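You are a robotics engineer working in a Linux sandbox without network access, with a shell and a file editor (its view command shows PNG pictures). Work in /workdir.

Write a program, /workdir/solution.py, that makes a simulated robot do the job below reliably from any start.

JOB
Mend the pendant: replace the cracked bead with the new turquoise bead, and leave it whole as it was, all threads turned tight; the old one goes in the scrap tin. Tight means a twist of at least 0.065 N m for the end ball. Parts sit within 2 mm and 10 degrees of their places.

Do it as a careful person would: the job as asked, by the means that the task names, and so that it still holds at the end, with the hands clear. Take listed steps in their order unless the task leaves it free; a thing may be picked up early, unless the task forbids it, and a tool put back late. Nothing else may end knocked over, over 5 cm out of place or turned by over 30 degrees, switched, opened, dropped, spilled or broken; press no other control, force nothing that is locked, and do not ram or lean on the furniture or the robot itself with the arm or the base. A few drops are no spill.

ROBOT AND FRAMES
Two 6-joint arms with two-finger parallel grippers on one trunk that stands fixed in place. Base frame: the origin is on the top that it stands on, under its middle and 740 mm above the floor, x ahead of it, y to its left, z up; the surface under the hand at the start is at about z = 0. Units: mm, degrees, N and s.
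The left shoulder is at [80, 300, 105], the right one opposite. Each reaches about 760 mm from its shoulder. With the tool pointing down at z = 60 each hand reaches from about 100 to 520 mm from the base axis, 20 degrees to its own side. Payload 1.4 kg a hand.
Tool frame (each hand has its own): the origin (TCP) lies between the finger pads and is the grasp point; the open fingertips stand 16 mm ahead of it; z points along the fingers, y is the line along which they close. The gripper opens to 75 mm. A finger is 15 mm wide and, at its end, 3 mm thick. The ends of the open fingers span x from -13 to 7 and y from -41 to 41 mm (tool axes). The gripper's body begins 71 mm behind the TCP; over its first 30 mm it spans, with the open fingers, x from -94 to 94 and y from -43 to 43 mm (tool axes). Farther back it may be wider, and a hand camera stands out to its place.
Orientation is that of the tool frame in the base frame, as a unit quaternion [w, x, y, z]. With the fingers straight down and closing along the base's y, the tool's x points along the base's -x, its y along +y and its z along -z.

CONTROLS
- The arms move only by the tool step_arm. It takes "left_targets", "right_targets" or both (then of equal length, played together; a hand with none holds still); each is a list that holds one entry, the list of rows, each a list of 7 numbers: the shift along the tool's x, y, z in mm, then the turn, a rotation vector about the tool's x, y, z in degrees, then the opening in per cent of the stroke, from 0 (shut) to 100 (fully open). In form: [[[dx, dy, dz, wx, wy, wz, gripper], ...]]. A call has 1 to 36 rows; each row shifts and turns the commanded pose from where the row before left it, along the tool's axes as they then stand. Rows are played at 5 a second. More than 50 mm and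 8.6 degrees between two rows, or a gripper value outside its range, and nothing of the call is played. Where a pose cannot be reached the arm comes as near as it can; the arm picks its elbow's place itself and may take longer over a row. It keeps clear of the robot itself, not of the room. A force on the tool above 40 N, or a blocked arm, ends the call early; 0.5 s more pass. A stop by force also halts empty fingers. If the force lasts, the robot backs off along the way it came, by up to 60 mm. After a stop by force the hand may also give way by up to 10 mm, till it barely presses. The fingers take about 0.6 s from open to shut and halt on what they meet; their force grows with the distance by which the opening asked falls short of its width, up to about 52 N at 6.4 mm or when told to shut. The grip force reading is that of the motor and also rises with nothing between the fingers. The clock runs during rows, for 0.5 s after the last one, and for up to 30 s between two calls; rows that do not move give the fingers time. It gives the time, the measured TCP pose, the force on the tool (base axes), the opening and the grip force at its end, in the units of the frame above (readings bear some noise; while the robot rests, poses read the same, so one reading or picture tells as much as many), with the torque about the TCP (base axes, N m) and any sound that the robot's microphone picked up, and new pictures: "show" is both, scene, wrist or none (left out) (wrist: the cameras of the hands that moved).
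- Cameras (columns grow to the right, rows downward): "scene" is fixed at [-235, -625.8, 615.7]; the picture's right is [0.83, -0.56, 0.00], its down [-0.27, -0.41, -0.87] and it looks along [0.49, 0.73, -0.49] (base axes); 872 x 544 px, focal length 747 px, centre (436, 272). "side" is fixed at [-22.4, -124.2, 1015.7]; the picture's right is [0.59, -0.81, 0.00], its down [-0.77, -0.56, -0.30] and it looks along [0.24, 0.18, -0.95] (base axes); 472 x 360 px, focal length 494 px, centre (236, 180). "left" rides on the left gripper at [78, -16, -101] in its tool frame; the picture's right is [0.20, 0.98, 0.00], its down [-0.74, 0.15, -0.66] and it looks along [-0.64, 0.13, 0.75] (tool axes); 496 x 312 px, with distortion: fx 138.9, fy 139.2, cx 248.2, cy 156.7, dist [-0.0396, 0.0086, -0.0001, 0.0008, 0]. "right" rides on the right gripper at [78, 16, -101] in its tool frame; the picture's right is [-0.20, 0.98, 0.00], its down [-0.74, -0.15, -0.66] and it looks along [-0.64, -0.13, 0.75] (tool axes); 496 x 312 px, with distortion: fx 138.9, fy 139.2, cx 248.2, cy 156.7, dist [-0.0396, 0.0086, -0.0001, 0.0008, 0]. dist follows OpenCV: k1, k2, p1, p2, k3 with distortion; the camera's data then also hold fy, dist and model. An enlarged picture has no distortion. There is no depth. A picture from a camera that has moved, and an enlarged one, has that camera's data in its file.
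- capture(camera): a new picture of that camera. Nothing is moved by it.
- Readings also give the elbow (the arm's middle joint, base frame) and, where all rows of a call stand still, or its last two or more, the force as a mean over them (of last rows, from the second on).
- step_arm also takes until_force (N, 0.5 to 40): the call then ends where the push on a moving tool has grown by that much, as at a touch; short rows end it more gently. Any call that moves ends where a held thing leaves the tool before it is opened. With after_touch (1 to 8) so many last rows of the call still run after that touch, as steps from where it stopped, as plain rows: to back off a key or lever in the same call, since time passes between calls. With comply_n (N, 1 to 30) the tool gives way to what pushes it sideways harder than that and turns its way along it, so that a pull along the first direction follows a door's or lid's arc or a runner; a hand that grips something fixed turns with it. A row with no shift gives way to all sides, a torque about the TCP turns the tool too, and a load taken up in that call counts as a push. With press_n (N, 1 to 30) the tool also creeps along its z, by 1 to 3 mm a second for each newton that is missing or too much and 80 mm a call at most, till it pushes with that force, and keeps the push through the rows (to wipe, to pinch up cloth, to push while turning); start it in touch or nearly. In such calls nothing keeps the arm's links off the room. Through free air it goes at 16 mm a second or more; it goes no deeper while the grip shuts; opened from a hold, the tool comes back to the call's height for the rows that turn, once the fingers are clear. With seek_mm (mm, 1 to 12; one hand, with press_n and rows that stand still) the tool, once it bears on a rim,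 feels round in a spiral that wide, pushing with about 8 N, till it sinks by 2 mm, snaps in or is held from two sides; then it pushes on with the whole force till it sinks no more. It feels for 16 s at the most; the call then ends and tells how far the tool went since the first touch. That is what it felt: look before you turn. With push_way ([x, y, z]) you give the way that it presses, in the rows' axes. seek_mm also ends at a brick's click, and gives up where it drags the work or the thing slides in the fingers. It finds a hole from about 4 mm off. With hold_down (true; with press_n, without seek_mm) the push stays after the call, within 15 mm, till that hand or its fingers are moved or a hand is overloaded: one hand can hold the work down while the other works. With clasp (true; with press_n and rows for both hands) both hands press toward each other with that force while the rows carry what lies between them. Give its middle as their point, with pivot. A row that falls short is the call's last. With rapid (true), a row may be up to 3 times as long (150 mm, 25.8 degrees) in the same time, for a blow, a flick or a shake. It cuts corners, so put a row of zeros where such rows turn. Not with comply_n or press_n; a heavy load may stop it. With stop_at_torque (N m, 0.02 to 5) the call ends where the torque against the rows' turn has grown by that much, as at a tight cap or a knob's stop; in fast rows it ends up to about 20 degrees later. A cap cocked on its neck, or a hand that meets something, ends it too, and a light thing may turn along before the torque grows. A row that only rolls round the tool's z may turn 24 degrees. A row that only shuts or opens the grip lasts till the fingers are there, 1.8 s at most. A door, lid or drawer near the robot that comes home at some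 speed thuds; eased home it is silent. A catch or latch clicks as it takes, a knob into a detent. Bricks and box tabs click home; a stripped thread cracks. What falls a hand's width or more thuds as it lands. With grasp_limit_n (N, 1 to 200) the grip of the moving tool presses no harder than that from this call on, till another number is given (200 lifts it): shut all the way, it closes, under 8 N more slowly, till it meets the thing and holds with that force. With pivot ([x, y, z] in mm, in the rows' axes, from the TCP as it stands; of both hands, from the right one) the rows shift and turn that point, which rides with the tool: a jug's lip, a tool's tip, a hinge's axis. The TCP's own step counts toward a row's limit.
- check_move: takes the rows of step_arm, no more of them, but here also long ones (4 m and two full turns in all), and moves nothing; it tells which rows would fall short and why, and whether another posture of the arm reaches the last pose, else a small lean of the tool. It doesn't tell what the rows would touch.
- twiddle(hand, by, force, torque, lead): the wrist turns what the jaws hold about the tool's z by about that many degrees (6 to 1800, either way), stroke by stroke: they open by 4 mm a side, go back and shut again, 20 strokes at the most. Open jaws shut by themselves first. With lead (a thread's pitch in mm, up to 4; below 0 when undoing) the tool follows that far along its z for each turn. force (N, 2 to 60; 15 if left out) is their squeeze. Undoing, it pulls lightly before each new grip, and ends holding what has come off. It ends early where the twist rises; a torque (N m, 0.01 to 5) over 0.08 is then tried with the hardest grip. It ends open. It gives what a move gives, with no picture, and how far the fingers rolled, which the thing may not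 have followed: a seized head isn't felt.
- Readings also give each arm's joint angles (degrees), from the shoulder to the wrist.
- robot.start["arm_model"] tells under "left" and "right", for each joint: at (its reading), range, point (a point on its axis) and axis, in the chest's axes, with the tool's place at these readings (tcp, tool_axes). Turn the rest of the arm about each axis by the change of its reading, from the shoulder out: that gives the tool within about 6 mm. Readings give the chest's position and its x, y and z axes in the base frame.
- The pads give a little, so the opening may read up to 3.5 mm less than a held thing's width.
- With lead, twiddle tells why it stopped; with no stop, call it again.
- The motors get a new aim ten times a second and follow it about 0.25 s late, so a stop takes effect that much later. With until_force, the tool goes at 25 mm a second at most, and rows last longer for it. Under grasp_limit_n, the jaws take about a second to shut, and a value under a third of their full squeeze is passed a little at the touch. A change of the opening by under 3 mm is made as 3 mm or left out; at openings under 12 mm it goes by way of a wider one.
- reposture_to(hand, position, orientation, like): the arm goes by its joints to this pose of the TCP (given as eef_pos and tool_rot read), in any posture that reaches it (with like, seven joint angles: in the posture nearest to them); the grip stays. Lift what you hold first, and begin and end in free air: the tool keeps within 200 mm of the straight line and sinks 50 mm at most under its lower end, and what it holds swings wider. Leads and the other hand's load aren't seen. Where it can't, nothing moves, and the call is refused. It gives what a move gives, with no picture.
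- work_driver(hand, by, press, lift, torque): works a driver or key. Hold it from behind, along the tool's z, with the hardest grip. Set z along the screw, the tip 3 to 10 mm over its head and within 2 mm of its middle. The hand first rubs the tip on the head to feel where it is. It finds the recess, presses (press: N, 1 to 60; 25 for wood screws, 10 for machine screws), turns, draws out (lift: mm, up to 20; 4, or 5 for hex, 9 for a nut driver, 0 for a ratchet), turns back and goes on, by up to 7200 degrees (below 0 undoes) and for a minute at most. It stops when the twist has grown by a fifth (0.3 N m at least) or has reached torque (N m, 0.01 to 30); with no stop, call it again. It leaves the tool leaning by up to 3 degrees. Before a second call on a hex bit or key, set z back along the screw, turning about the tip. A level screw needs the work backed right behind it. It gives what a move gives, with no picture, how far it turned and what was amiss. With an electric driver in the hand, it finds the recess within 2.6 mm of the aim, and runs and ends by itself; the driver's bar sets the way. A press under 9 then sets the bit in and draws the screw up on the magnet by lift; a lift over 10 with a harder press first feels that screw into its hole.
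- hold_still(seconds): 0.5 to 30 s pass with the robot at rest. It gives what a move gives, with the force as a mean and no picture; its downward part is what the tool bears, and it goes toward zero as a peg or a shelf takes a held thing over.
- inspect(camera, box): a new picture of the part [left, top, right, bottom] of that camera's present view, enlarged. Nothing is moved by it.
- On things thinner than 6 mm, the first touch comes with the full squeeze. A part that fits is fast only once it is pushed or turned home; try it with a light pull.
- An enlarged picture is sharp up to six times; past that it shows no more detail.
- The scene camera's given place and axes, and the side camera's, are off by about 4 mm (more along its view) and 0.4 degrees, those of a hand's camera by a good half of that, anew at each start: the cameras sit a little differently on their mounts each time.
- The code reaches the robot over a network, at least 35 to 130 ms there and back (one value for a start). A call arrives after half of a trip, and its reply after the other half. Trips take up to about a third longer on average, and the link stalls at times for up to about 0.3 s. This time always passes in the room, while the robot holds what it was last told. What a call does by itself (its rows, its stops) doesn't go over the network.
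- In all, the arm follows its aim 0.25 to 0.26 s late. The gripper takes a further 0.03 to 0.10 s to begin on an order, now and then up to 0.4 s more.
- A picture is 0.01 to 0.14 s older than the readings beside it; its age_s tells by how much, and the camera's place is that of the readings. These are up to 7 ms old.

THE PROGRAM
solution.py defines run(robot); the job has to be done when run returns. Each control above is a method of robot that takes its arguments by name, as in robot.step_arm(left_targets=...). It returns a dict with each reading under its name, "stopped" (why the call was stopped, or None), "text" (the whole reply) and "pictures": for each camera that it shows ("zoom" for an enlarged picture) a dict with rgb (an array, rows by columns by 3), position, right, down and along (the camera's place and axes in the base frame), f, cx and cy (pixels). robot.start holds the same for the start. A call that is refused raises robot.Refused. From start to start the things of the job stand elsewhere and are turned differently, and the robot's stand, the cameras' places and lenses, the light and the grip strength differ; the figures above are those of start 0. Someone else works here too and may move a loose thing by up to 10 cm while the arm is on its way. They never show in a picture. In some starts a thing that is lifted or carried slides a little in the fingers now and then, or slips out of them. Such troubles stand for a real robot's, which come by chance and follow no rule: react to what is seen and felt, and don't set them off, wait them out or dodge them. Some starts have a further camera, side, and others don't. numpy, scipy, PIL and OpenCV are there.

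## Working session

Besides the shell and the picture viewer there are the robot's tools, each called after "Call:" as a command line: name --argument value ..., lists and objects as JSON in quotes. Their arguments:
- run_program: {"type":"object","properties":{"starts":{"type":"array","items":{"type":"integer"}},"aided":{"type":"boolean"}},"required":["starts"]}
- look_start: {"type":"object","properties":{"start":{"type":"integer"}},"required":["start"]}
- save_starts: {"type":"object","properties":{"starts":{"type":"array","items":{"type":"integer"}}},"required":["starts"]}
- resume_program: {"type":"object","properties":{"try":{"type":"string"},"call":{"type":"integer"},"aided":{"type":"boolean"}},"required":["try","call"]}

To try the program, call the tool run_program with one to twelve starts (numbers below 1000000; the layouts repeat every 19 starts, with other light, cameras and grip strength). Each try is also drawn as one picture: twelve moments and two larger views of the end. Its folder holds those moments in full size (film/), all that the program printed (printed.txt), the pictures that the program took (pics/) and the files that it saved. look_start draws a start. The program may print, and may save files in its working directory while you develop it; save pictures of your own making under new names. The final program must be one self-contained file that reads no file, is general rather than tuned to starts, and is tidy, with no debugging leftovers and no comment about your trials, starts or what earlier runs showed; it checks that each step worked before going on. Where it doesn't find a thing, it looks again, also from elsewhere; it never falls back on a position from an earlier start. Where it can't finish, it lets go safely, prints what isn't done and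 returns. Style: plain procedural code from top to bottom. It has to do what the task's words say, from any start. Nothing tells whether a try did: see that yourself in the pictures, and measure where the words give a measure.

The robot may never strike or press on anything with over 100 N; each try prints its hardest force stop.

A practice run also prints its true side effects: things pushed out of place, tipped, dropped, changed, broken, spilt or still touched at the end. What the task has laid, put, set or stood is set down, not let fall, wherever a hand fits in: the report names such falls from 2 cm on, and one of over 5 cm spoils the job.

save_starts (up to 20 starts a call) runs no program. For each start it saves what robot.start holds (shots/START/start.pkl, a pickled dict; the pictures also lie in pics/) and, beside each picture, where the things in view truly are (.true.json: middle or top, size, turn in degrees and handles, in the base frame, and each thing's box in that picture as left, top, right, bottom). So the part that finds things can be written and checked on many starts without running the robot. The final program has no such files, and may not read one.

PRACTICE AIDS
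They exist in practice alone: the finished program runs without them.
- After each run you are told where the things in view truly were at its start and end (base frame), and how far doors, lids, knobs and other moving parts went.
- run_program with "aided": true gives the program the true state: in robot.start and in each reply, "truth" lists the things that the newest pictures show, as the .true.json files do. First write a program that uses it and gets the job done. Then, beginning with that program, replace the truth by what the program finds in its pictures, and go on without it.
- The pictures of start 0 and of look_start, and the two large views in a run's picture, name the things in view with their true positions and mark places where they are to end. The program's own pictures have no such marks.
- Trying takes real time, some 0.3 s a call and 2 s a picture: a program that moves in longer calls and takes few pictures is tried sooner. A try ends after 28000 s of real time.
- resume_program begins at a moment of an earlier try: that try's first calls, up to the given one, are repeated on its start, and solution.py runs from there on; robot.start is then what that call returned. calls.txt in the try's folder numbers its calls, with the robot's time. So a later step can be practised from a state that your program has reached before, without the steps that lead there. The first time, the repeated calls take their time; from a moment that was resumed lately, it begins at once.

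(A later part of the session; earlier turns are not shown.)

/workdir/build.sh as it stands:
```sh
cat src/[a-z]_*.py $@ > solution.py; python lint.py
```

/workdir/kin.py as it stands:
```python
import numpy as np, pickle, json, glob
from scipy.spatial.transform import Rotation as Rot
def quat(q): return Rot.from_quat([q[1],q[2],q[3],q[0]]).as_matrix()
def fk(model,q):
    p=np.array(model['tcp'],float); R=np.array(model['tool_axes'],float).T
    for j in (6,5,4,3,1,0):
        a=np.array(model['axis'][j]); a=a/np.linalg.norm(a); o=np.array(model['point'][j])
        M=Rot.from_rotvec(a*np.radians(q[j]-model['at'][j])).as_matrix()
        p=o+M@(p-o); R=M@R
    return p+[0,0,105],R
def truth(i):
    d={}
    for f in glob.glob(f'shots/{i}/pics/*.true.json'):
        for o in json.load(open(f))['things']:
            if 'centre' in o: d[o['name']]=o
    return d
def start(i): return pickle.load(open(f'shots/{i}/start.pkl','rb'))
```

```bash
cd /workdir && cat src/g_act* src/h_job*
```

```text
# ---------------------------------------------------------------- taking and placing parts

BEAD_SQUEEZE = 25.0
FINGERTIPS = np.array([[7.0, 0.0, 14.5], [-7.0, 0.0, 14.5]])


def grip_depth(part):
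    """How far ahead of the tool's origin a part's centre is held."""
    return 11.2 if part is BALL else 10.0


def open_gap(part):
    return 2 * part.radius + 14


def open_round(arm, part):
    arm.held = None
    set_fingers(arm, open_gap(part))


def close_on(arm, part, squeeze):
    set_fingers(arm, 0, grasp_limit_n=squeeze)
    if not grips(arm, part):
        open_round(arm, part)
        raise Setback("the fingers missed the " + part.name)


def lift(arm, rise, pace):
    position, axes = tool_pose(arm)
    line_to(arm, position + UP * rise, axes, pace)


def seen_hold(arm, height=None):
    """Where the camera sees the held part, in the tool's axes.

    If its height isn't known, its distance is the median of what was thought, of what its size
    tells, and of where the line of sight passes midway between the fingers.
    """
    fit = measure(arm, [arm.held], held_centre(arm), (4.0, 0.0))
    SAY('no hold fit', quiet=bool(fit))
    if not fit:
        return arm.hold
    position, axes = tool_pose(arm)
    lens = (fit.picture.position - position) @ axes
    sight = (fit.middle - fit.picture.position) @ axes
    if height is None:
        hold = lens + sight * np.median([(arm.hold[2] - lens[2]) / sight[2], 1.0, -lens[1] / sight[1]])
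    else:
        hold = (at_height(fit, height) - position) @ axes
    SAY('hold', arm.held.name, height, hold, 'was', arm.hold, 'size', (lens + sight)[2], 'y', (lens - sight * lens[1] / sight[1])[2], arm.gap, quiet=height is not None or abs(hold[2] - arm.hold[2]) < 2)
    return hold if abs(hold[1]) < 0.8 else arm.hold


def away_from_rims(job, arm, centre, position, axes):
    """A shift along the fingers' width that lets them come down beside a part with room to spare."""
    spheres, level = obstacles(job, arm, centre), unit(above(axes[:, 0], 0))
    return max((shift * level for shift in (0, -4, 4, -8, 8)),
               key=lambda aside: min(clearance(arm, spheres, position + aside, axes, arm.gap), 10.0))


def touch_floor(job, arm, part):
    """With the open fingers round a loose part, feel for what it lies on."""
    if feel(arm, -25, 5.0):
        raise Setback("the %s isn't as high as it seemed" % part.name)
    relax(arm)
    position, axes = tool_pose(arm)
    SAY('floor', (position + FINGERTIPS @ axes.T)[:, 2].min(), job.lying[part][2] - part.half, quiet=True)
    job.lying[part][2] = (position + FINGERTIPS @ axes.T)[:, 2].min() + part.half
    lift(arm, 6, 3.0)
    sight_part(job, arm, part, (5.0, 4.0))


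def take(job, arm, part):
    """Grip a part from above and lift it clear."""
    open_round(arm, part)
    centre, on_pin = centre_of(job, part), part in job.stack
    roll, lean, room = choose_grip(job, arm, centre, grip_depth(part), arm.gap, np.arange(job.lean, 41, 5))
    if room < -10:
        job.refuted.append(centre[:2])
        job.unsure.add("pendant" if on_pin else part)
        raise Setback("the %s is out of reach" % part.name)
    axes = hand_axes(arm, centre, roll, lean)
    behind = -grip_depth(part) * axes[:, 2]
    aside = 0.0 if on_pin else away_from_rims(job, arm, centre, centre + behind, axes)
    top = max(centre[2] + 25, PIN_TOP + 12) if on_pin else centre[2] + 32
    travel(job, arm, above(centre, top) + behind, roll, lean)
    for rise, spread in ((14.0, (9.0, 8.0)), (6.0, (3.0, 4.0))):
        sight_part(job, arm, part, spread)
        line_to(arm, centre_of(job, part) + UP * rise + behind + aside, axes, 4.0)
    if not on_pin:
        touch_floor(job, arm, part)
    for _ in range(3):
        line_to(arm, centre_of(job, part) + behind, axes, 3.0)
        sight_part(job, arm, part, (2.0, 4.0))
        settle_at(arm, centre_of(job, part) + behind, axes, 0.7)
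        SAY('take', part.name, roll, lean, room, centre_of(job, part), quiet=True)
        close_on(arm, part, BEAD_SQUEEZE)
        position, tool_axes = tool_pose(arm)
        arm.held, arm.hold, arm.lean = part, (centre_of(job, part) - position) @ tool_axes, lean
        arm.hold = seen_hold(arm, part.seat if on_pin else None)
        if on_pin:
            job.stack.remove(part)
            return lift(arm, PIN_TOP + 12 + part.half - part.seat, 2.5)
        if arm.hold[2] < grip_depth(part) + 2.5:
            del job.lying[part]
            return lift(arm, 30, 6.0)
        job.lying[part] = held_centre(arm)
        open_round(arm, part)
    raise Setback("the fingers don't get down round the " + part.name)


def free_spot(job, arm):
    """A bare place on the table near the pendant, where the hand has room."""
    spheres = obstacles(job, arm)
    places = grid(np.arange(110, 520, 15), np.arange(-300, 301, 15), [0])
    room = length(places[:, None, :2] - spheres[spheres[:, 2] < 60, :2]).min(axis=1)
    reach = length(places[:, :2] - arm.points[0][:2])
    costs = (length(places[:, :2] - job.pendant) - 3 * np.minimum(room, 55) + 0.5 * np.abs(reach - 300)
             - 1.5 * np.minimum(length(places), 210))
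    allowed = (room > 30) & before_leaflet(job, places, 70) & (length(places[:, :2] - job.tray[:2]) > 80)
    for place in places[allowed][np.argsort(costs[allowed])]:
        if choose_grip(job, arm, above(place, 7), 11.0, 36.0, [arm.lean])[2] > 12:
            return place
    raise Setback("there is no free place on the table")


def hover_over(job, arm, place, floor):
    """Carry the held part to a little above a place; gives the tool's axes."""
    centre = above(place, floor + arm.held.half)
    roll, lean, _ = choose_grip(job, arm, centre, arm.hold[2], open_gap(arm.held), [arm.lean])
    axes = hand_axes(arm, centre, roll, lean)
    travel(job, arm, centre + UP * 35 - axes @ arm.hold, roll, lean)
    return axes


def put_down(job, arm, place, floor, axes):
    part, centre, arm.hold = arm.held, above(place, floor + arm.held.half), seen_hold(arm)
    line_to(arm, centre + UP * 8 - axes @ arm.hold, axes, 5.0)
    feel(arm, -25, 5.0)
    relax(arm)
    SAY('down', part.name, held_centre(arm) - centre, quiet=True)
    job.lying[part] = held_centre(arm)
    open_round(arm, part)
    lift(arm, 30, 6.0)
    sight_part(job, arm, part, (6.0, 8.0))


def set_on_pin(job, arm, roll, is_on):
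    """Lower the held part onto the pin until `is_on`, told how deep it went, agrees; gives the tool's axes.

    A part that comes to rest on the pin's end is at a known height, which shows better how it's held.
    """
    part, axes = arm.held, hand_axes(arm, pin(job, 0), roll, arm.lean)
    touch = PIN_TOP + part.half
    travel(job, arm, pin(job, touch + 18) - axes @ arm.hold, roll, arm.lean)
    sight_pendant(job, arm, (6.0, 8.0))
    arm.hold = seen_hold(arm)
    for aside in ([0, 0, 0], [0, 0, 0], [1.4, 0, 0], [-1.4, 0, 0], [0, 1.2, 0], [0, -1.2, 0]):
        line_to(arm, pin(job, touch + 4) + axes @ (aside - arm.hold), axes, 4.0)
        sight_pendant(job, arm)
        settle_at(arm, pin(job, touch + 4) + axes @ (aside - arm.hold), axes, 0.35)
        feel(arm, -11)
        if part is not BALL and 1 < touch - held_centre(arm)[2] < 4:
            feel(arm, -4, 1.5)
        relax(arm)
        depth = touch - held_centre(arm)[2]
        SAY('pin', part.name, aside, (held_centre(arm) - pin(job, touch)) @ axes, quiet=depth > 4 and not any(aside))
        resting = seen_hold(arm, touch) if depth < (1.2 if part is BALL else 4) else arm.hold
        if is_on(depth):
            return axes
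        arm.hold = resting
        line_to(arm, above(held_centre(arm), touch + 5) - axes @ arm.hold, axes, 3.0)
    raise Setback("the %s doesn't go onto the pin" % part.name)


# ---------------------------------------------------------------- the thread

SWING = 100.0
BALL_SQUEEZE = 35.0
TIGHT = 0.115    # N m as read, which includes the wrist's friction


def stroke_path(job, arm, turn, rise, shares):
    """Joint angles that turn the hand clockwise about the pin."""
    position, axes = tool_pose(arm)
    turns = [rotation(-UP * turn * share) for share in shares]
    return joint_path(arm, [(pin(job, rise * share) + matrix @ (position - pin(job, 0)), matrix @ axes)
                            for share, matrix in zip(shares, turns)])


def stroke(job, arm, turn, rise=0.0):
    follow(arm, stroke_path(job, arm, turn, rise, eased(int(abs(turn) / 4.5) + 2)))


def stroke_lean(job, arm):
    """The least lean with which the wrist can swing both ways over the pin."""
    def cost(lean):
        return lean + 3 * max(posture(arm, pin(job, 139), hand_axes(arm, pin(job, 0), roll, lean))[1]
                              for roll in np.linspace(-SWING, SWING, 9))
    return min(np.arange(0.0, 11.0, 2.0), key=cost)


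def reach_round_ball(job, arm, roll):
    open_round(arm, BALL)
    axes = hand_axes(arm, pin(job, 0), roll, job.lean)
    travel(job, arm, pin(job, BALL.seat + 16) - grip_depth(BALL) * axes[:, 2], roll, job.lean)
    sight_pendant(job, arm, (6.0, 8.0))


def grip_ball(job, arm, height, roll, squeeze):
    """Take hold of the ball on its thread; the open fingers are round it already."""
    axes = hand_axes(arm, pin(job, 0), roll, job.lean)
    sight_pendant(job, arm)
    target = pin(job, height) - grip_depth(BALL) * axes[:, 2]
    line_to(arm, target, axes, 3.0)
    settle_at(arm, target, axes, 0.7)
    close_on(arm, BALL, squeeze)


def unscrew_ball(job, arm):
    """Turn the ball back stroke by stroke, until it follows a light pull."""
    reach_round_ball(job, arm, SWING)
    job.ball_loose = True
    for count in range(16):
        height = BALL.seat + min(0.25 * count, 2.0)
        grip_ball(job, arm, height, SWING, BALL_SQUEEZE)
        depth = tool_pose(arm)[0][2] - height
        stroke(job, arm, -2 * SWING, 0.3)
        if feel(arm, 5):
            SAY('off', count, quiet=count == 7)
            job.stack.remove(BALL)
            arm.held, arm.hold, arm.lean = BALL, np.array([0.0, 0.0, depth + 1.0]), job.lean
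            return lift(arm, 12, 4.0)
        relax(arm)
        stroke(job, arm, 12, depth + height - tool_pose(arm)[0][2])
        open_round(arm, BALL)
        stroke(job, arm, 2 * SWING - 12, 2.0)
    raise Setback("the end ball doesn't come off")


def start_thread(job, arm):
    """Set the ball on the pin and turn it until it withstands a pull."""
    def caught(depth):
        if not 0 < depth < 6:
            return False
        stroke(job, arm, 2 * SWING, -1.5)
        relax(arm)
        if not feel(arm, 5):
            return True
        lift(arm, 4, 3.0)
        stroke(job, arm, -2 * SWING)
        return False

    set_on_pin(job, arm, -SWING, caught)
    relax(arm)
    job.stack.append(BALL)
    open_round(arm, BALL)
    lift(arm, 12, 4.0)


def turn_until_tight(job, arm):
    """One stroke in small steps, as a single reading of the twist is too noisy; gives its turn and if it got tight."""
    shares, twists = np.arange(1, 61) / 60, []
    targets = np.array(stroke_path(job, arm, 2 * SWING, -1.2, shares)) - arm.offset
    aims = led_aims(arm, targets)
    for first in range(0, len(targets), 2):
        play_aims(arm, aims[first:first + 3], targets[first:first + 2])
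        twists.append(arm.reply[arm.side + "_torque"][2])
        if sum(twists[-4:]) > 4 * TIGHT:
            SAY('tight', len(twists), np.array(twists[-10:]), arm.reply[arm.side + "_grip_force"], TR(arm.robot, 'end', 'pen'), quiet=True)
            return 2 * SWING * shares[first + 1], True
    SAY('screw', np.array(twists), TR(arm.robot, 'end', 'pen'), quiet=True)
    return 2 * SWING, False


def tighten_ball(job, arm):
    """Turn on until the twist is reached twice, from two separate grips.  The fingers slip before it's too much."""
    reach_round_ball(job, arm, -SWING)
    reached = 0
    for count in range(14):
        height = BALL.seat + max(1.8 - 0.27 * count, 0.0)
        grip_ball(job, arm, height, -SWING, BALL_SQUEEZE + 5 + 3 * max(count - 8, 0))
        turn, tight = turn_until_tight(job, arm)
        reached += tight
        relax(arm)
        open_round(arm, BALL)
        if reached == 2:
            return lift(arm, 20, 4.0)
        stroke(job, arm, -turn, 2.0)
    raise Setback("the end ball doesn't get tight")


# ---------------------------------------------------------------- the job

def lay_on_table(job, arm):
    place = free_spot(job, arm)
    put_down(job, arm, place, 0.0, hover_over(job, arm, place, 0.0))


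def set_aside(job, arm, part):
    if part not in job.stack:
        return
    if part is BALL:
        unscrew_ball(job, arm)
    else:
        take(job, arm, part)
    lay_on_table(job, arm)


def scrap(job, arm, part):
    take(job, arm, part)
    for _ in range(3):
        find_tin(job, arm)
        axes = hover_over(job, arm, job.tin, TIN_FLOOR)
        place, score = search(job, [hand_picture(arm)], TIN, job.tin, 40, 3)
        SAY('tin again', place - job.tin, score, quiet=score > 0.5 and length(place - job.tin) < 15)
        if score > 0.3 and length(place - job.tin) < 20:
            job.tin = place
            return put_down(job, arm, job.tin, TIN_FLOOR, axes)
    raise Setback("the scrap tin isn't where it was")


def thread_on(job, arm, part):
    if part not in job.stack:
        take(job, arm, part)
        roll = choose_grip(job, arm, pin(job, part.seat), arm.hold[2], open_gap(part), [arm.lean])[0]
        axes = set_on_pin(job, arm, roll, lambda depth: depth > 4)
        line_to(arm, above(held_centre(arm), part.seat + 3) - axes @ arm.hold, axes, 2.5)
        feel(arm, -10)
        relax(arm)
        SAY('seat', part.name, held_centre(arm) - pin(job, part.seat), quiet=abs(held_centre(arm)[2] - part.seat) < 2.5)
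        job.stack.append(part)
        open_round(arm, part)
        lift(arm, PIN_TOP + 12 - part.seat, 5.0)
    sight_pendant(job, arm)


def screw_on(job, arm, part):
    if part not in job.stack:
        take(job, arm, part)
        start_thread(job, arm)
    tighten_ball(job, arm)
    lift(arm, 12, 6.0)
    if not measure_stack(job, arm, job.stack, (4.0, 4.0)):
        job.unsure.add("pendant")
        raise Setback("the pendant doesn't look whole")


def recover(job, arm):
    """After a setback: note what was dropped, and get the hand clear."""
    part, arm.held = arm.held, None
    relax(arm)
    if part:
        set_fingers(arm, 0)
    if part and grips(arm, part):
        arm.held = part
    else:
        set_fingers(arm, open_gap(NEW))
        if part:
            job.lying[part] = above(held_centre(arm), part.half)
            job.unsure.add(part)
    lift(arm, max(TRAVEL_HEIGHT - 10 - tool_pose(arm)[0][2], 1.0), 5.0)


def let_go(job, arm):
    """Set down what is held and get the hand clear."""
    for _ in range(3):
        try:
            recover(job, arm)
            if arm.held:
                lay_on_table(job, arm)
            return
        except Setback as setback:
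            print("Setback:", setback)


def carry_out(job, arm, step, part):
    """Do one step, looking again after each setback; gives whether it worked."""
    for attempt in range(5):
        try:
            if attempt:
                recover(job, arm)
            if "pendant" in job.unsure:
                get_bearings(job, arm)
            if arm.held:
                lay_on_table(job, arm)
            if part in job.unsure:
                find_part(job, arm, part)
            step(job, arm, part)
            return True
        except Setback as setback:
            print("Setback:", setback)
            SAY(arm.reply['time'], arm.gap, tool_pose(arm)[0], TR(arm.robot, part.name[:3]))
    return False


def run(robot):
    job = SimpleNamespace(
        arms={side: make_arm(robot, side) for side in ("left", "right")}, stack=[ONYX, SPACER, CRACKED, AMBER, BALL],
        lying={}, unsure={"pendant"}, refuted=[], leaflet=None, tray=None, tin=None, calibrated=False, ball_loose=False)
    arm = first_look(job, robot)
    steps = [(set_aside, BALL), (set_aside, AMBER), (scrap, CRACKED), (thread_on, NEW), (thread_on, AMBER),
             (screw_on, BALL)]
    while steps and carry_out(job, arm, *steps[0]):
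        del steps[0]
    if steps:
        let_go(job, arm)
        print("Not done:", "; ".join("%s the %s" % (step.__name__.replace("_", " "), part.name) for step, part in steps))
    else:
        print("The pendant is mended.")
```

```bash
cd /workdir && cat dbg.py sub.py cover.py lint.py lg.py
```

```text
import pickle
np.set_printoptions(precision=2,suppress=True,linewidth=200)
DBG=[0]
def DEBUG(picture,parts,points,edges,match,tint,shine=0):
    if LOG and parts==[BALL]: print('   ballfit',DBG[0],'m%.2f t%.2f s%.2f n%d'%(match,tint,shine,len(points)),'held' if picture.blocks else '',file=LOG)
    im=picture.rgb.copy()
    for u in edges: cv2.circle(im,(int(u[0]),int(u[1])),1,(255,0,0),-1)
    cv2.putText(im,f'{DBG[0]} {parts[-1].name} m{match:.2f} t{tint:.2f} s{shine:.2f} n{len(points)}',(4,300),0,.6,(255,255,0),2)
    cv2.imwrite(f'fit{DBG[0]:03d}.png',im[:,:,::-1]); DBG[0]+=1
def TR(robot,*names):
    if 'truth' not in robot.start: return ''
    r=robot.capture(camera='scene'); T={t['name']:t for t in r.get('truth',[]) if 'centre' in t}
    return ' '.join(f"{k[:5]}{tuple(map(int,v['centre']))}y{int(v['yaw'])}t{v['tilt']}" for k,v in T.items() if k[:3] in names)
def ST(arm): r=arm.reply; return f"F{r[arm.side+'_ft_force']} Tz{r[arm.side+'_torque'][2]} gap{arm.gap} g{r[arm.side+'_grip_force']}"
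_play=play_aims; LOG=open('moves.txt','w') if __import__('os').getcwd()!='/workdir' else None
def play_aims(arm,aims,passed=(),**o):
    import inspect as I
    try: _play(arm,aims,passed,**o)
    finally:
        r=arm.reply; who='<'.join(f.function for f in I.stack()[1:6] if f.function not in ('follow','run','play_aims','carry_out'))
        ex=[l[:150] for l in r['text'].split('\n') if not l.startswith(('left_','right_','chest','time','truth','left joints','right joints'))]
        a=forward(arm,aims[-1]+arm.offset)[0]; p=tool_pose(arm)[0]
        print(r['time'],who,len(aims)-1,'p',p,'aim-p',a-p,'slack',arm.slack,'j6 %.0f'%arm.motors[5],ST(arm),ex or '',file=LOG,flush=True)
def SAY(*a,quiet=False):
    a=[round(float(x),2) if isinstance(x,float) else x for x in a]
    print('##',*a,file=LOG,flush=True)
    if not quiet: print(*a)
def FEEL(arm,sent,gone): print('   feel sent %.1f gone %.1f'%(sent,gone),ST(arm),file=LOG,flush=True)
_search=search; SN=[0]
def search(job,pictures,pattern,around,reach,step,turns=(0.0,),allowed=None):
    r=_search(job,pictures,pattern,around,reach,step,turns,allowed)
    if LOG:
        name='leaflet' if pattern is LEAFLET else 'tray' if pattern is TRAY else 'tin' if pattern is TIN else pattern[0][0]
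        SAY('search',SN[0],name,len(pictures),r[0],r[1],quiet=True)
        pickle.dump(dict(leaflet=job.leaflet,pics=[{k:v for k,v in vars(p).items() if k!='layers'} for p in pictures] if name!='leaflet' and (len(pictures)<3 or name=='tray') else None,around=around,r=r),open(f's{SN[0]:02d}_{name}.pkl','wb')); SN[0]+=1
    return r
CMD={}
_rows=rows_through
def track(arm,aims):
    if arm.side not in CMD:
        r=arm.robot.start; CMD[arm.side]=[np.array(r[arm.side+'_eef_pos']),Rotation.from_quat(np.roll(r[arm.side+'_tool_rot'],-1)).as_matrix()]
    c=CMD[arm.side]
    for row in _rows(arm,aims)[arm.side+'_targets'][0]:
        c[0]=c[0]+c[1]@row[:3]; c[1]=c[1]@rotation(row[3:6])
_play2=play_aims
def play_aims(arm,aims,passed=(),**o):
    track(arm,aims)
    try: _play2(arm,aims,passed,**o)
    finally:
        c=CMD[arm.side]; j=arm.motors.copy()
        for _ in range(30):
            p,R,J=forward(arm,j); j=j+np.clip(np.linalg.solve(J.T@J+1e-5*np.eye(6),J.T@np.r_[c[0]-p,rotation_vector(c[1]@R.T)]),-3,3)
        print('      q',arm.motors.round(1),'cmd-q',j-arm.motors,'cmd-p',c[0]-forward(arm,arm.motors)[0],file=LOG,flush=True)
def sub(f,a,b,n=1):
    s=open('src/'+f).read(); assert s.count(a)>=1,(f,a); open('src/'+f,'w').write(s.replace(a,b) if n==0 else s.replace(a,b,n))
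def func(f,name,new):
    import re
    s=open('src/'+f).read(); m=re.search(r'^def %s\(.*?(?=^\n\n\S|\Z)'%name,s,re.S|re.M); assert m,(f,name)
    tail=s[m.end():]
    open('src/'+f,'w').write(s[:m.start()]+(new.strip('\n')+'\n' if new else '')+((tail if new else tail[2:]) if tail else '\n\n'))
import sys,numpy as np,solution as S,kin
from solution import *
from multiprocessing import Pool
class Rb:
    def __init__(s,i): s.start=kin.start(i)
    def check_move(s,**k): return {'text':'in reach'}
S.SAY=lambda *a,**k:None
def mkjob(i):
    T=kin.truth(i); r=Rb(i); P=lambda n:np.array([*T[n]['centre'][:2],T[n]['yaw']],float)
    job=SimpleNamespace(arms={s:make_arm(r,s) for s in('left','right')},lying={},stack=[ONYX,SPACER],calibrated=True,pendant=P('pendant clamp')[:2],tray=P('bead tray'),tin=P('scrap tin'))
    L=P('leaflet'); L[:2]-=(rotation(UP*L[2])@[0,73,0])[:2]; job.leaflet=L
    job.lying[NEW]=np.array(T['turquoise bead']['centre'])
    arm=min(job.arms.values(),key=lambda a:length(a.points[0][:2]-job.pendant)); job.lean=stroke_lean(job,arm); arm.lean=job.lean
    o=other_arm(job,arm); j=np.array([0.0,-15,55,30,90,0]); o.joints=j; o.reply={o.side+'_elbow':above(o.points[0],380)}
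    return job,arm,T
def free(job,T,p):
    def inbox(n,m):
        t=T[n]; l=(above(p,0)-above(t['centre'],0))@rotation(UP*t['yaw']); return (np.abs(l[:2])<np.array(t['size'][:2])/2+m).all()
    if any(inbox(n,12) for n in('pendant clamp','bead tray','scrap tin','leaflet')): return False
    return length(p[:2])>75 and all(length(p[:2]-a.points[0][:2])>80 for a in job.arms.values()) and p[0]>0
def one(i):
    job,arm,T=mkjob(i); rng=np.random.default_rng(i); out=[]
    spots=[]
    for part in (BALL,AMBER):
        s=free_spot(job,arm); job.lying[part]=above(s,part.half); spots.append(s[:2])
    for part in (BALL,AMBER,NEW):
        c0=job.lying[part].copy(); n=0
        while n<12:
            a=rng.uniform(0,6.283); p=above(c0[:2]+rng.uniform(50,100)*np.array([np.cos(a),np.sin(a)]),part.half)
            if not free(job,T,p): continue
            n+=1; job.lying[part]=p
            r=[choose_grip(job,arm,p,10,open_gap(part),l) for l in (np.arange(job.lean,41,5),)]
            out.append((i,[BALL,AMBER,NEW].index(part),*p[:2],length(p[:2]-job.pendant),*r[0]))
        job.lying[part]=c0
    return spots,job.pendant,out
if __name__=='__main__':
    R=Pool(8).map(one,range(19)); A=np.array([o for r in R for o in r[2]])
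    for i,r in enumerate(R): print(i,r[1],r[0],[int(((A[:,0]==i)&(A[:,1]==k)&(A[:,7]<2)).sum()) for k in range(3)],[int(((A[:,0]==i)&(A[:,1]==k)&(A[:,6]>12)).sum()) for k in range(3)])
    print((A[:,7]<2).mean(),(A[:,6]>12).mean()); print(A[A[:,7]<2][:30])
import ast,sys,builtins,inspect,importlib
src=open('solution.py').read(); tree=ast.parse(src)
import solution
defs={n.name:n for n in tree.body if isinstance(n,ast.FunctionDef)}
for f in defs.values():
    local={a.arg for n in ast.walk(f) if isinstance(n,(ast.FunctionDef,ast.Lambda)) for a in n.args.args+n.args.kwonlyargs+[x for x in (n.args.vararg,n.args.kwarg) if x]}
    stores={n.id for n in ast.walk(f) if isinstance(n,ast.Name) and isinstance(n.ctx,ast.Store)}
    local|=stores|{n.name for n in ast.walk(f) if isinstance(n,(ast.FunctionDef,ast.ExceptHandler)) and n is not f}|{(a.asname or a.name) for n in ast.walk(f) if isinstance(n,ast.Import) for a in n.names}
    loads={n.id for n in ast.walk(f) if isinstance(n,ast.Name) and isinstance(n.ctx,ast.Load)}
    for n in loads-local:
        if not hasattr(solution,n) and not hasattr(builtins,n): print('undefined',n,'in',f.name)
    if '-u' in sys.argv:
        for n in (stores|{a.arg for a in f.args.args})-loads-{'_'}: print('unused',n,'in',f.name)
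    for n in local&set(defs):
        if any(isinstance(c,ast.Call) and getattr(c.func,'id','')==n for c in ast.walk(f)) or '-u' in sys.argv: print('shadows',n,'in',f.name)
    for c in ast.walk(f):
        if isinstance(c,ast.Call) and isinstance(c.func,ast.Name) and c.func.id in defs and c.func.id not in local and not any(isinstance(a,ast.Starred) for a in c.args):
            try: inspect.signature(getattr(solution,c.func.id)).bind(*c.args,**{k.arg:0 for k in c.keywords if k.arg})
            except TypeError as e: print('bad call',c.func.id,'line',c.lineno,e)
if '-u' in sys.argv:
    allloads={n.id for n in ast.walk(tree) if isinstance(n,ast.Name) and isinstance(n.ctx,ast.Load)}
    for n in list(defs)+[t.id for a in tree.body if isinstance(a,ast.Assign) for t in a.targets if isinstance(t,ast.Name)]:
        if n not in allloads and n!='run': print('unused global',n)
    for i,l in enumerate(src.split('\n')):
        if len(l)>120: print('long',i+1)
import sys,re
L=open(sys.argv[1]+'/moves.txt').read().split('\n'); lo,hi=float(sys.argv[2]),float(sys.argv[3]); on=False
for i,l in enumerate(L):
    m=re.match(r'([\d.]+) (\S+) (\d+) p (\[.*?\]) aim-p (\[.*?\]) slack (\[.*?\])',l)
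    if m:
        on=lo<=float(m[1])<=hi
        if on:
            f=lambda s,d=1:' '.join(('%.'+str(d)+'f')%float(x) for x in s.strip('[]').split())
            q=re.match(r' +q (\[.*?\]) cmd-q (\[.*?\]) cmd-p (\[.*?\])',L[i+1])
            print(m[1],m[2][:16],m[3],'p',f(m[4]),'| a-p',f(m[5]),'| sl',' '.join(f(m[6]).split()[1:4]),*(['| q',' '.join(f(q[1],0).split()[1:4]),'| c-q',' '.join(f(q[2]).split()[1:4]),'| c-p',f(q[3])] if q else []))
    elif on and l.startswith('##'): print(l[:120])
```

```bash
cd /workdir && sh build.sh dbg.py && cp -r src src_033
```

```text
(no output)
```

Call:
run_program --starts '[21,28]' --aided true

```text
start 21: the program ran to its end; ended at 1006 s after 751 calls; force stops 0; side effects: none; picture: runs/033_start21/film.png
truly, at the start (base frame, mm): pendant clamp middle [144.0, 61.0, 63.0], turned -111.0 degrees; onyx bead middle [144.0, 61.0, 66.0], turned -111.0 degrees; spacer bead middle [144.0, 61.0, 79.0], turned -111.0 degrees; turquoise bead middle [242.0, 165.0, 16.0], turned -121.0 degrees; amber bead middle [144.0, 61.0, 112.0], turned -111.0 degrees; end ball middle [144.0, 61.0, 126.0], turned -111.0 degrees; cracked bead middle [144.0, 61.0, 94.0], turned -111.0 degrees; scrap tin top [283.0, -64.0, 4.0], turned -179.0 degrees; bead tray middle [270.0, 190.0, 7.0], turned -90.0 degrees; scrap tin middle [283.0, -64.0, 9.0], turned -179.0 degrees; leaflet middle [513.0, -74.0, 133.0], turned -106.0 degrees
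truly, at the end (base frame, mm): pendant clamp middle [144.0, 62.0, 63.0], turned -111.0 degrees; onyx bead middle [144.0, 62.0, 65.0], turned -112.0 degrees; spacer bead middle [144.0, 62.0, 79.0], turned -113.0 degrees; turquoise bead middle [144.0, 62.0, 94.0], turned 164.0 degrees; amber bead middle [144.0, 62.0, 112.0], turned -112.0 degrees; end ball middle [144.0, 62.0, 126.0], turned -140.0 degrees; cracked bead middle [284.0, -62.0, 14.0], turned -104.0 degrees; scrap tin top [283.0, -63.0, 4.0], turned -179.0 degrees; bead tray middle [270.0, 190.0, 7.0], turned -90.0 degrees; scrap tin middle [283.0, -63.0, 9.0], turned -179.0 degrees; leaflet middle [513.0, -74.0, 133.0], turned -106.0 degrees
pin end ball [0, 0, 0] [ 0.84 -1.04  0.78]
pin end ball [0, 0, 0] [0.13 0.16 2.73]
The pendant is mended.

start 28: the program ran to its end; ended at 1010 s after 759 calls; force stops 0; side effects: none; picture: runs/033_start28/film.png
truly, at the start (base frame, mm): pendant clamp middle [109.0, 38.0, 63.0], turned -76.0 degrees; onyx bead middle [109.0, 38.0, 66.0], turned -76.0 degrees; spacer bead middle [109.0, 38.0, 79.0], turned -76.0 degrees; turquoise bead middle [216.0, 139.0, 16.0], turned 29.0 degrees; amber bead middle [109.0, 38.0, 112.0], turned -76.0 degrees; end ball middle [109.0, 38.0, 126.0], turned -76.0 degrees; cracked bead middle [109.0, 38.0, 94.0], turned -76.0 degrees; scrap tin top [212.0, -123.0, 4.0], turned -98.0 degrees; scrap tin middle [212.0, -123.0, 9.0], turned -98.0 degrees; bead tray middle [189.0, 189.0, 7.0], turned -91.0 degrees; leaflet middle [471.0, -80.0, 133.0], turned -89.0 degrees
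truly, at the end (base frame, mm): pendant clamp middle [109.0, 39.0, 63.0], turned -76.0 degrees; onyx bead middle [109.0, 39.0, 65.0], turned -77.0 degrees; spacer bead middle [109.0, 39.0, 79.0], turned -78.0 degrees; turquoise bead middle [109.0, 39.0, 94.0], turned 38.0 degrees; amber bead middle [109.0, 39.0, 112.0], turned -80.0 degrees; end ball middle [109.0, 39.0, 126.0], turned -126.0 degrees; cracked bead middle [214.0, -121.0, 14.0], turned -135.0 degrees; scrap tin top [212.0, -123.0, 4.0], turned -98.0 degrees; bead tray middle [189.0, 189.0, 7.0], turned -91.0 degrees; scrap tin middle [212.0, -123.0, 9.0], turned -98.0 degrees; leaflet middle [471.0, -80.0, 133.0], turned -89.0 degrees
pin end ball [0, 0, 0] [ 0.57 -0.89  2.89]
The pendant is mended.
```

```bash
cd /workdir && for s in 21 28; do echo == $s; grep -E "^## (part|search [0-9]+ (glint|silver)|take|tight|off|down)|ballfit" runs/033_start$s/moves.txt | cut -c1-150 | head -70; done; ls runs/033_start21 | head -20
```

```text
== 21
## off 7
   ballfit 15 m0.87 t0.58 s0.22 n53 held
## down end ball [-3.32  4.05 -3.51]
   ballfit 16 m0.91 t1.00 s0.38 n120 
## take amber bead 0.0 0.0 46.0 [128.67  62.1  112.  ]
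## down amber bead [-2.89  2.95  1.01]
## take cracked bead 0.0 0.0 28.5 [127.94  62.82  94.5 ]
## down cracked bead [-1.05  3.04 -2.03]
## part turquoise bead [228.38 166.     0.  ] 0.79 [230.8  166.19   9.59]
## take turquoise bead -37.5 0.0 11.98 [225.09 165.99  14.51]
## take amber bead -52.5 0.0 19.54 [137.09 167.82   9.73]
   ballfit 48 m0.94 t1.00 s0.33 n120 
   ballfit 49 m0.85 t0.57 s0.27 n120 
   ballfit 50 m0.92 t0.29 s0.50 n120 
   ballfit 51 m0.89 t0.31 s0.46 n120 
## take end ball 7.5 0.0 11.85 [225.77  49.25   3.95]
   ballfit 52 m0.92 t0.10 s0.55 n60 held
   ballfit 54 m0.91 t0.66 s0.53 n57 held
   ballfit 56 m0.93 t0.63 s0.53 n57 held
## tight 14 [0.01 0.03 0.   0.02 0.1  0.06 0.1  0.07 0.19 0.12] 36.8 penda(144, 62, 63)y-111t0 end b(144, 62, 126)y-122t0
## tight 3 [0.17 0.11 0.21] 34.5 penda(144, 62, 63)y-111t0 end b(144, 62, 126)y-140t0
== 28
## off 7
   ballfit 15 m0.96 t0.52 s0.38 n51 held
## down end ball [-4.18  4.65 -2.28]
   ballfit 16 m0.88 t0.73 s0.42 n120 
## take amber bead 0.0 0.0 46.0 [133.33  33.84 112.  ]
## down amber bead [-0.48  3.59 -1.73]
## take cracked bead 0.0 0.0 28.5 [133.78  33.96  94.5 ]
## down cracked bead [-1.92  0.35 -2.16]
## part turquoise bead [238.12 137.88   0.  ] 0.79 [238.68 138.02  13.14]
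## take turquoise bead 45.0 0.0 3.75 [237.72 137.84  15.49]
## take amber bead 0.0 0.0 14.55 [228.59   3.62   6.06]
   ballfit 48 m0.89 t0.76 s0.39 n120 
   ballfit 49 m0.86 t0.59 s0.48 n120 
   ballfit 50 m0.95 t0.22 s0.60 n120 
   ballfit 51 m0.91 t0.19 s0.60 n120 
## take end ball -30.0 0.0 16.4 [224.74  65.19   4.36]
   ballfit 52 m1.00 t0.07 s0.48 n50 held
   ballfit 54 m1.00 t0.49 s0.57 n50 held
## tight 18 [0.01 0.12 0.03 0.05 0.15 0.08 0.07 0.07 0.17 0.17] 31.4 penda(109, 39, 63)y-76t0 end b(109, 39, 126)y-112t0
## tight 7 [0.16 0.07 0.02 0.06 0.16 0.2  0.14] 35.0 penda(109, 39, 63)y-76t0 end b(109, 39, 126)y-126t0
calls.txt
film
film.png
fit000.png
fit001.png
fit002.png
fit003.png
fit004.png
fit005.png
fit006.png
fit007.png
fit008.png
fit009.png
fit010.png
fit011.png
fit012.png
fit013.png
fit014.png
fit015.png
fit016.png
```

```bash
cd /workdir && ls -ld --time-style=full-iso runs/02[6-9]* runs/03* | awk '{print $7,$9}' | cut -c1-8,19- | tr '\n' ';'; echo; cat exp_ball.py exp_new.py
```

```text
16:36:31 runs/026_start7;17:10:46 runs/027_start10;17:12:30 runs/027_start3;17:18:35 runs/027_start4;17:13:59 runs/027_start8;17:25:29 runs/028_start11;17:26:16 runs/028_start12;17:26:20 runs/028_start13;17:25:35 runs/028_start14;17:26:15 runs/028_start15;17:26:17 runs/028_start16;17:25:38 runs/028_start17;17:25:39 runs/028_start18;18:02:23 runs/029_start11;18:01:12 runs/029_start12;18:01:15 runs/029_start13;18:01:19 runs/029_start14;17:59:46 runs/029_start15;18:01:28 runs/029_start16;18:01:54 runs/029_start17;18:03:44 runs/029_start18;18:41:14 runs/030_start19;18:40:47 runs/030_start20;18:25:34 runs/030_start21;18:40:46 runs/030_start23;18:40:06 runs/030_start24;18:40:01 runs/030_start25;18:39:53 runs/030_start26;18:40:56 runs/030_start27;18:25:56 runs/030_start28;18:38:26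 runs/030_start29;18:55:47 runs/031_start21;18:55:34 runs/031_start28;18:55:57 runs/031_start30;18:56:26 runs/031_start31;18:55:37 runs/031_start32;19:07:13 runs/032_start23;19:07:10 runs/032_start25;19:44:04 runs/033_start21;19:42:28 runs/033_start28;
def run(robot):
    job = SimpleNamespace(
        arms={side: make_arm(robot, side) for side in ("left", "right")}, stack=[ONYX, SPACER, CRACKED, AMBER, BALL],
        lying={}, unsure={"pendant"}, leaflet=None, tray=None, tin=None, calibrated=False, ball_loose=False)
    arm = first_look(job, robot)
    carry_out(job, arm, set_aside, BALL)
    ball = job.lying[BALL].copy(); out=[]; views=[]
    rng=np.random.default_rng(1)
    for k,roll in enumerate((0,90,-90,0,0,45)):
        a=rng.uniform(0,6.3); place=ball+rng.uniform(40,100)*np.array([np.cos(a),np.sin(a),0])
        try: view=view_over(job,arm,place,roll)
        except Setback as e: print(e); continue
        views.append(({k:v for k,v in vars(view).items() if k!='layers'},place))
        tried=[job.pendant]
        def allowed(places): return before_leaflet(job, places, 4) & (length(places[:, None, :2] - tried).min(axis=1) > 13)
        for n in range(5):
            found,score=search(job,[view],part_pattern(BALL),place,220,3,allowed=allowed); tried.append(found[:2])
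            c=above(found,floor_at(job,found)+BALL.half)
            p=hand_picture(arm,c,6.0)
            out.append(dict(pic={k:v for k,v in vars(p).items() if k!='layers'},centre=c,score=score,rank=n,off=length(c[:2]-ball[:2]),view=k,arm={k:v for k,v in vars(arm).items() if k not in('robot','reply')}))
    pickle.dump(dict(out=out,views=views,ball=ball,job={k:v for k,v in vars(job).items() if k in('leaflet','tray','tin','pendant')}),open('ball.pkl','wb'))
    print([(o['view'],o['rank'],int(o['off'])) for o in out if o['off']<20])
def run(robot):
    job = SimpleNamespace(
        arms={side: make_arm(robot, side) for side in ("left", "right")}, stack=[ONYX, SPACER, CRACKED, AMBER, BALL],
        lying={}, unsure={"pendant"}, refuted=[], leaflet=None, tray=None, tin=None, calibrated=False, ball_loose=False)
    arm = first_look(job, robot)
    def step(job,arm,part):
        take(job,arm,part); travel(job,arm,pin(job,165),0,arm.lean); print('hold',seen_hold(arm),arm.lean,arm.offset,arm.friction)
    carry_out(job, arm, step, NEW)
```

```bash
cd /workdir && python -c "
import kin
for i in range(19):
    T=kin.truth(i); print(i,{k[:9]:([round(x) for x in v['centre'][:2]],round(v['yaw'])) for k,v in T.items() if k in ('pendant clamp','turquoise bead','scrap tin','bead tray','leaflet')})
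T=kin.truth(0)
for k,v in T.items(): print(k,v.get('size'))
"
```

```text
0 {'pendant c': ([116, 39], -113), 'turquoise': ([262, 144], 157), 'bead tray': ([255, 193], -90), 'scrap tin': ([285, -114], -109), 'leaflet': ([517, -8], -95)}
1 {'pendant c': ([261, 102], -82), 'turquoise': ([216, 189], 40), 'bead tray': ([220, 240], -90), 'leaflet': ([425, 145], -93), 'scrap tin': ([207, -84], -97)}
2 {'pendant c': ([144, 61], -111), 'turquoise': ([242, 165], -121), 'bead tray': ([270, 190], -90), 'scrap tin': ([283, -64], -179), 'leaflet': ([513, -74], -106)}
3 {'pendant c': ([173, -44], -88), 'turquoise': ([188, 163], -21), 'scrap tin': ([200, -163], -97), 'bead tray': ([216, 143], -94), 'leaflet': ([411, 15], -89)}
4 {'pendant c': ([435, 160], 141), 'turquoise': ([582, 50], -84), 'leaflet': ([345, -162], -177), 'scrap tin': ([292, 59], 152), 'bead tray': ([587, 48], -171)}
5 {'pendant c': ([151, 97], -101), 'turquoise': ([211, 240], -111), 'leaflet': ([404, 185], -90), 'bead tray': ([206, 252], -83), 'scrap tin': ([174, -64], -107)}
6 {'pendant c': ([129, -28], -63), 'turquoise': ([319, 138], -6), 'scrap tin': ([223, -186], -60), 'bead tray': ([226, 129], -99), 'leaflet': ([460, -73], -91)}
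7 {'pendant c': ([251, 89], -110), 'turquoise': ([252, 246], -22), 'bead tray': ([254, 244], -74), 'leaflet': ([492, 111], -79), 'scrap tin': ([241, -67], -94)}
8 {'pendant c': ([172, -25], -103), 'turquoise': ([172, 136], -179), 'scrap tin': ([207, -170], -118), 'bead tray': ([214, 131], -94), 'leaflet': ([439, 6], -100)}
9 {'pendant c': ([109, 38], -76), 'turquoise': ([216, 139], 29), 'scrap tin': ([212, -123], -98), 'bead tray': ([189, 189], -91), 'leaflet': ([471, -80], -89)}
10 {'pendant c': ([81, -119], -86), 'turquoise': ([190, 90], 164), 'scrap tin': ([254, -228], -71), 'leaflet': ([447, -184], -88), 'bead tray': ([212, 78], -106)}
11 {'pendant c': ([214, 25], -109), 'turquoise': ([245, 187], -65), 'bead tray': ([275, 200], -109), 'scrap tin': ([307, -135], -76), 'leaflet': ([524, -67], -81)}
12 {'pendant c': ([260, 36], -97), 'turquoise': ([238, 196], 6), 'bead tray': ([232, 195], -102), 'scrap tin': ([268, -123], -102), 'leaflet': ([502, 30], -74)}
13 {'pendant c': ([146, 58], -69), 'turquoise': ([276, 240], 34), 'bead tray': ([252, 261], -102), 'leaflet': ([465, 126], -93), 'scrap tin': ([285, -42], -87)}
14 {'pendant c': ([119, 118], -71), 'turquoise': ([229, 318], -109), 'bead tray': ([270, 296], -96), 'leaflet': ([486, 2], -92), 'scrap tin': ([300, -5], -58)}
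15 {'pendant c': ([131, 69], -64), 'turquoise': ([238, 322], -5), 'bead tray': ([239, 277], -104), 'leaflet': ([480, 51], -85), 'scrap tin': ([264, -9], -73)}
16 {'pendant c': ([219, 51], -94), 'turquoise': ([288, 163], -134), 'bead tray': ([276, 198], -96), 'scrap tin': ([267, -67], -86), 'leaflet': ([503, 6], -103)}
17 {'pendant c': ([131, 76], -83), 'turquoise': ([238, 279], -142), 'bead tray': ([269, 250], -89), 'leaflet': ([505, -12], -106), 'scrap tin': ([276, -17], 72)}
18 {'pendant c': ([212, 41], -62), 'turquoise': ([242, 146], 72), 'bead tray': ([270, 190], -90), 'leaflet': ([485, 76], -101), 'scrap tin': ([257, -119], -114)}
pendant clamp [90.0, 70.0, 125.0]
onyx bead [18.0, 17.0, 15.0]
spacer bead [14.0, 13.0, 12.0]
turquoise bead [23.0, 22.0, 19.0]
amber bead [19.0, 18.0, 16.0]
end ball [14.0, 14.0, 13.0]
cracked bead [23.0, 22.0, 19.0]
bead tray [140.0, 120.0, 13.0]
scrap tin [90.0, 90.0, 18.0]
leaflet [420.0, 193.0, 265.0]
```

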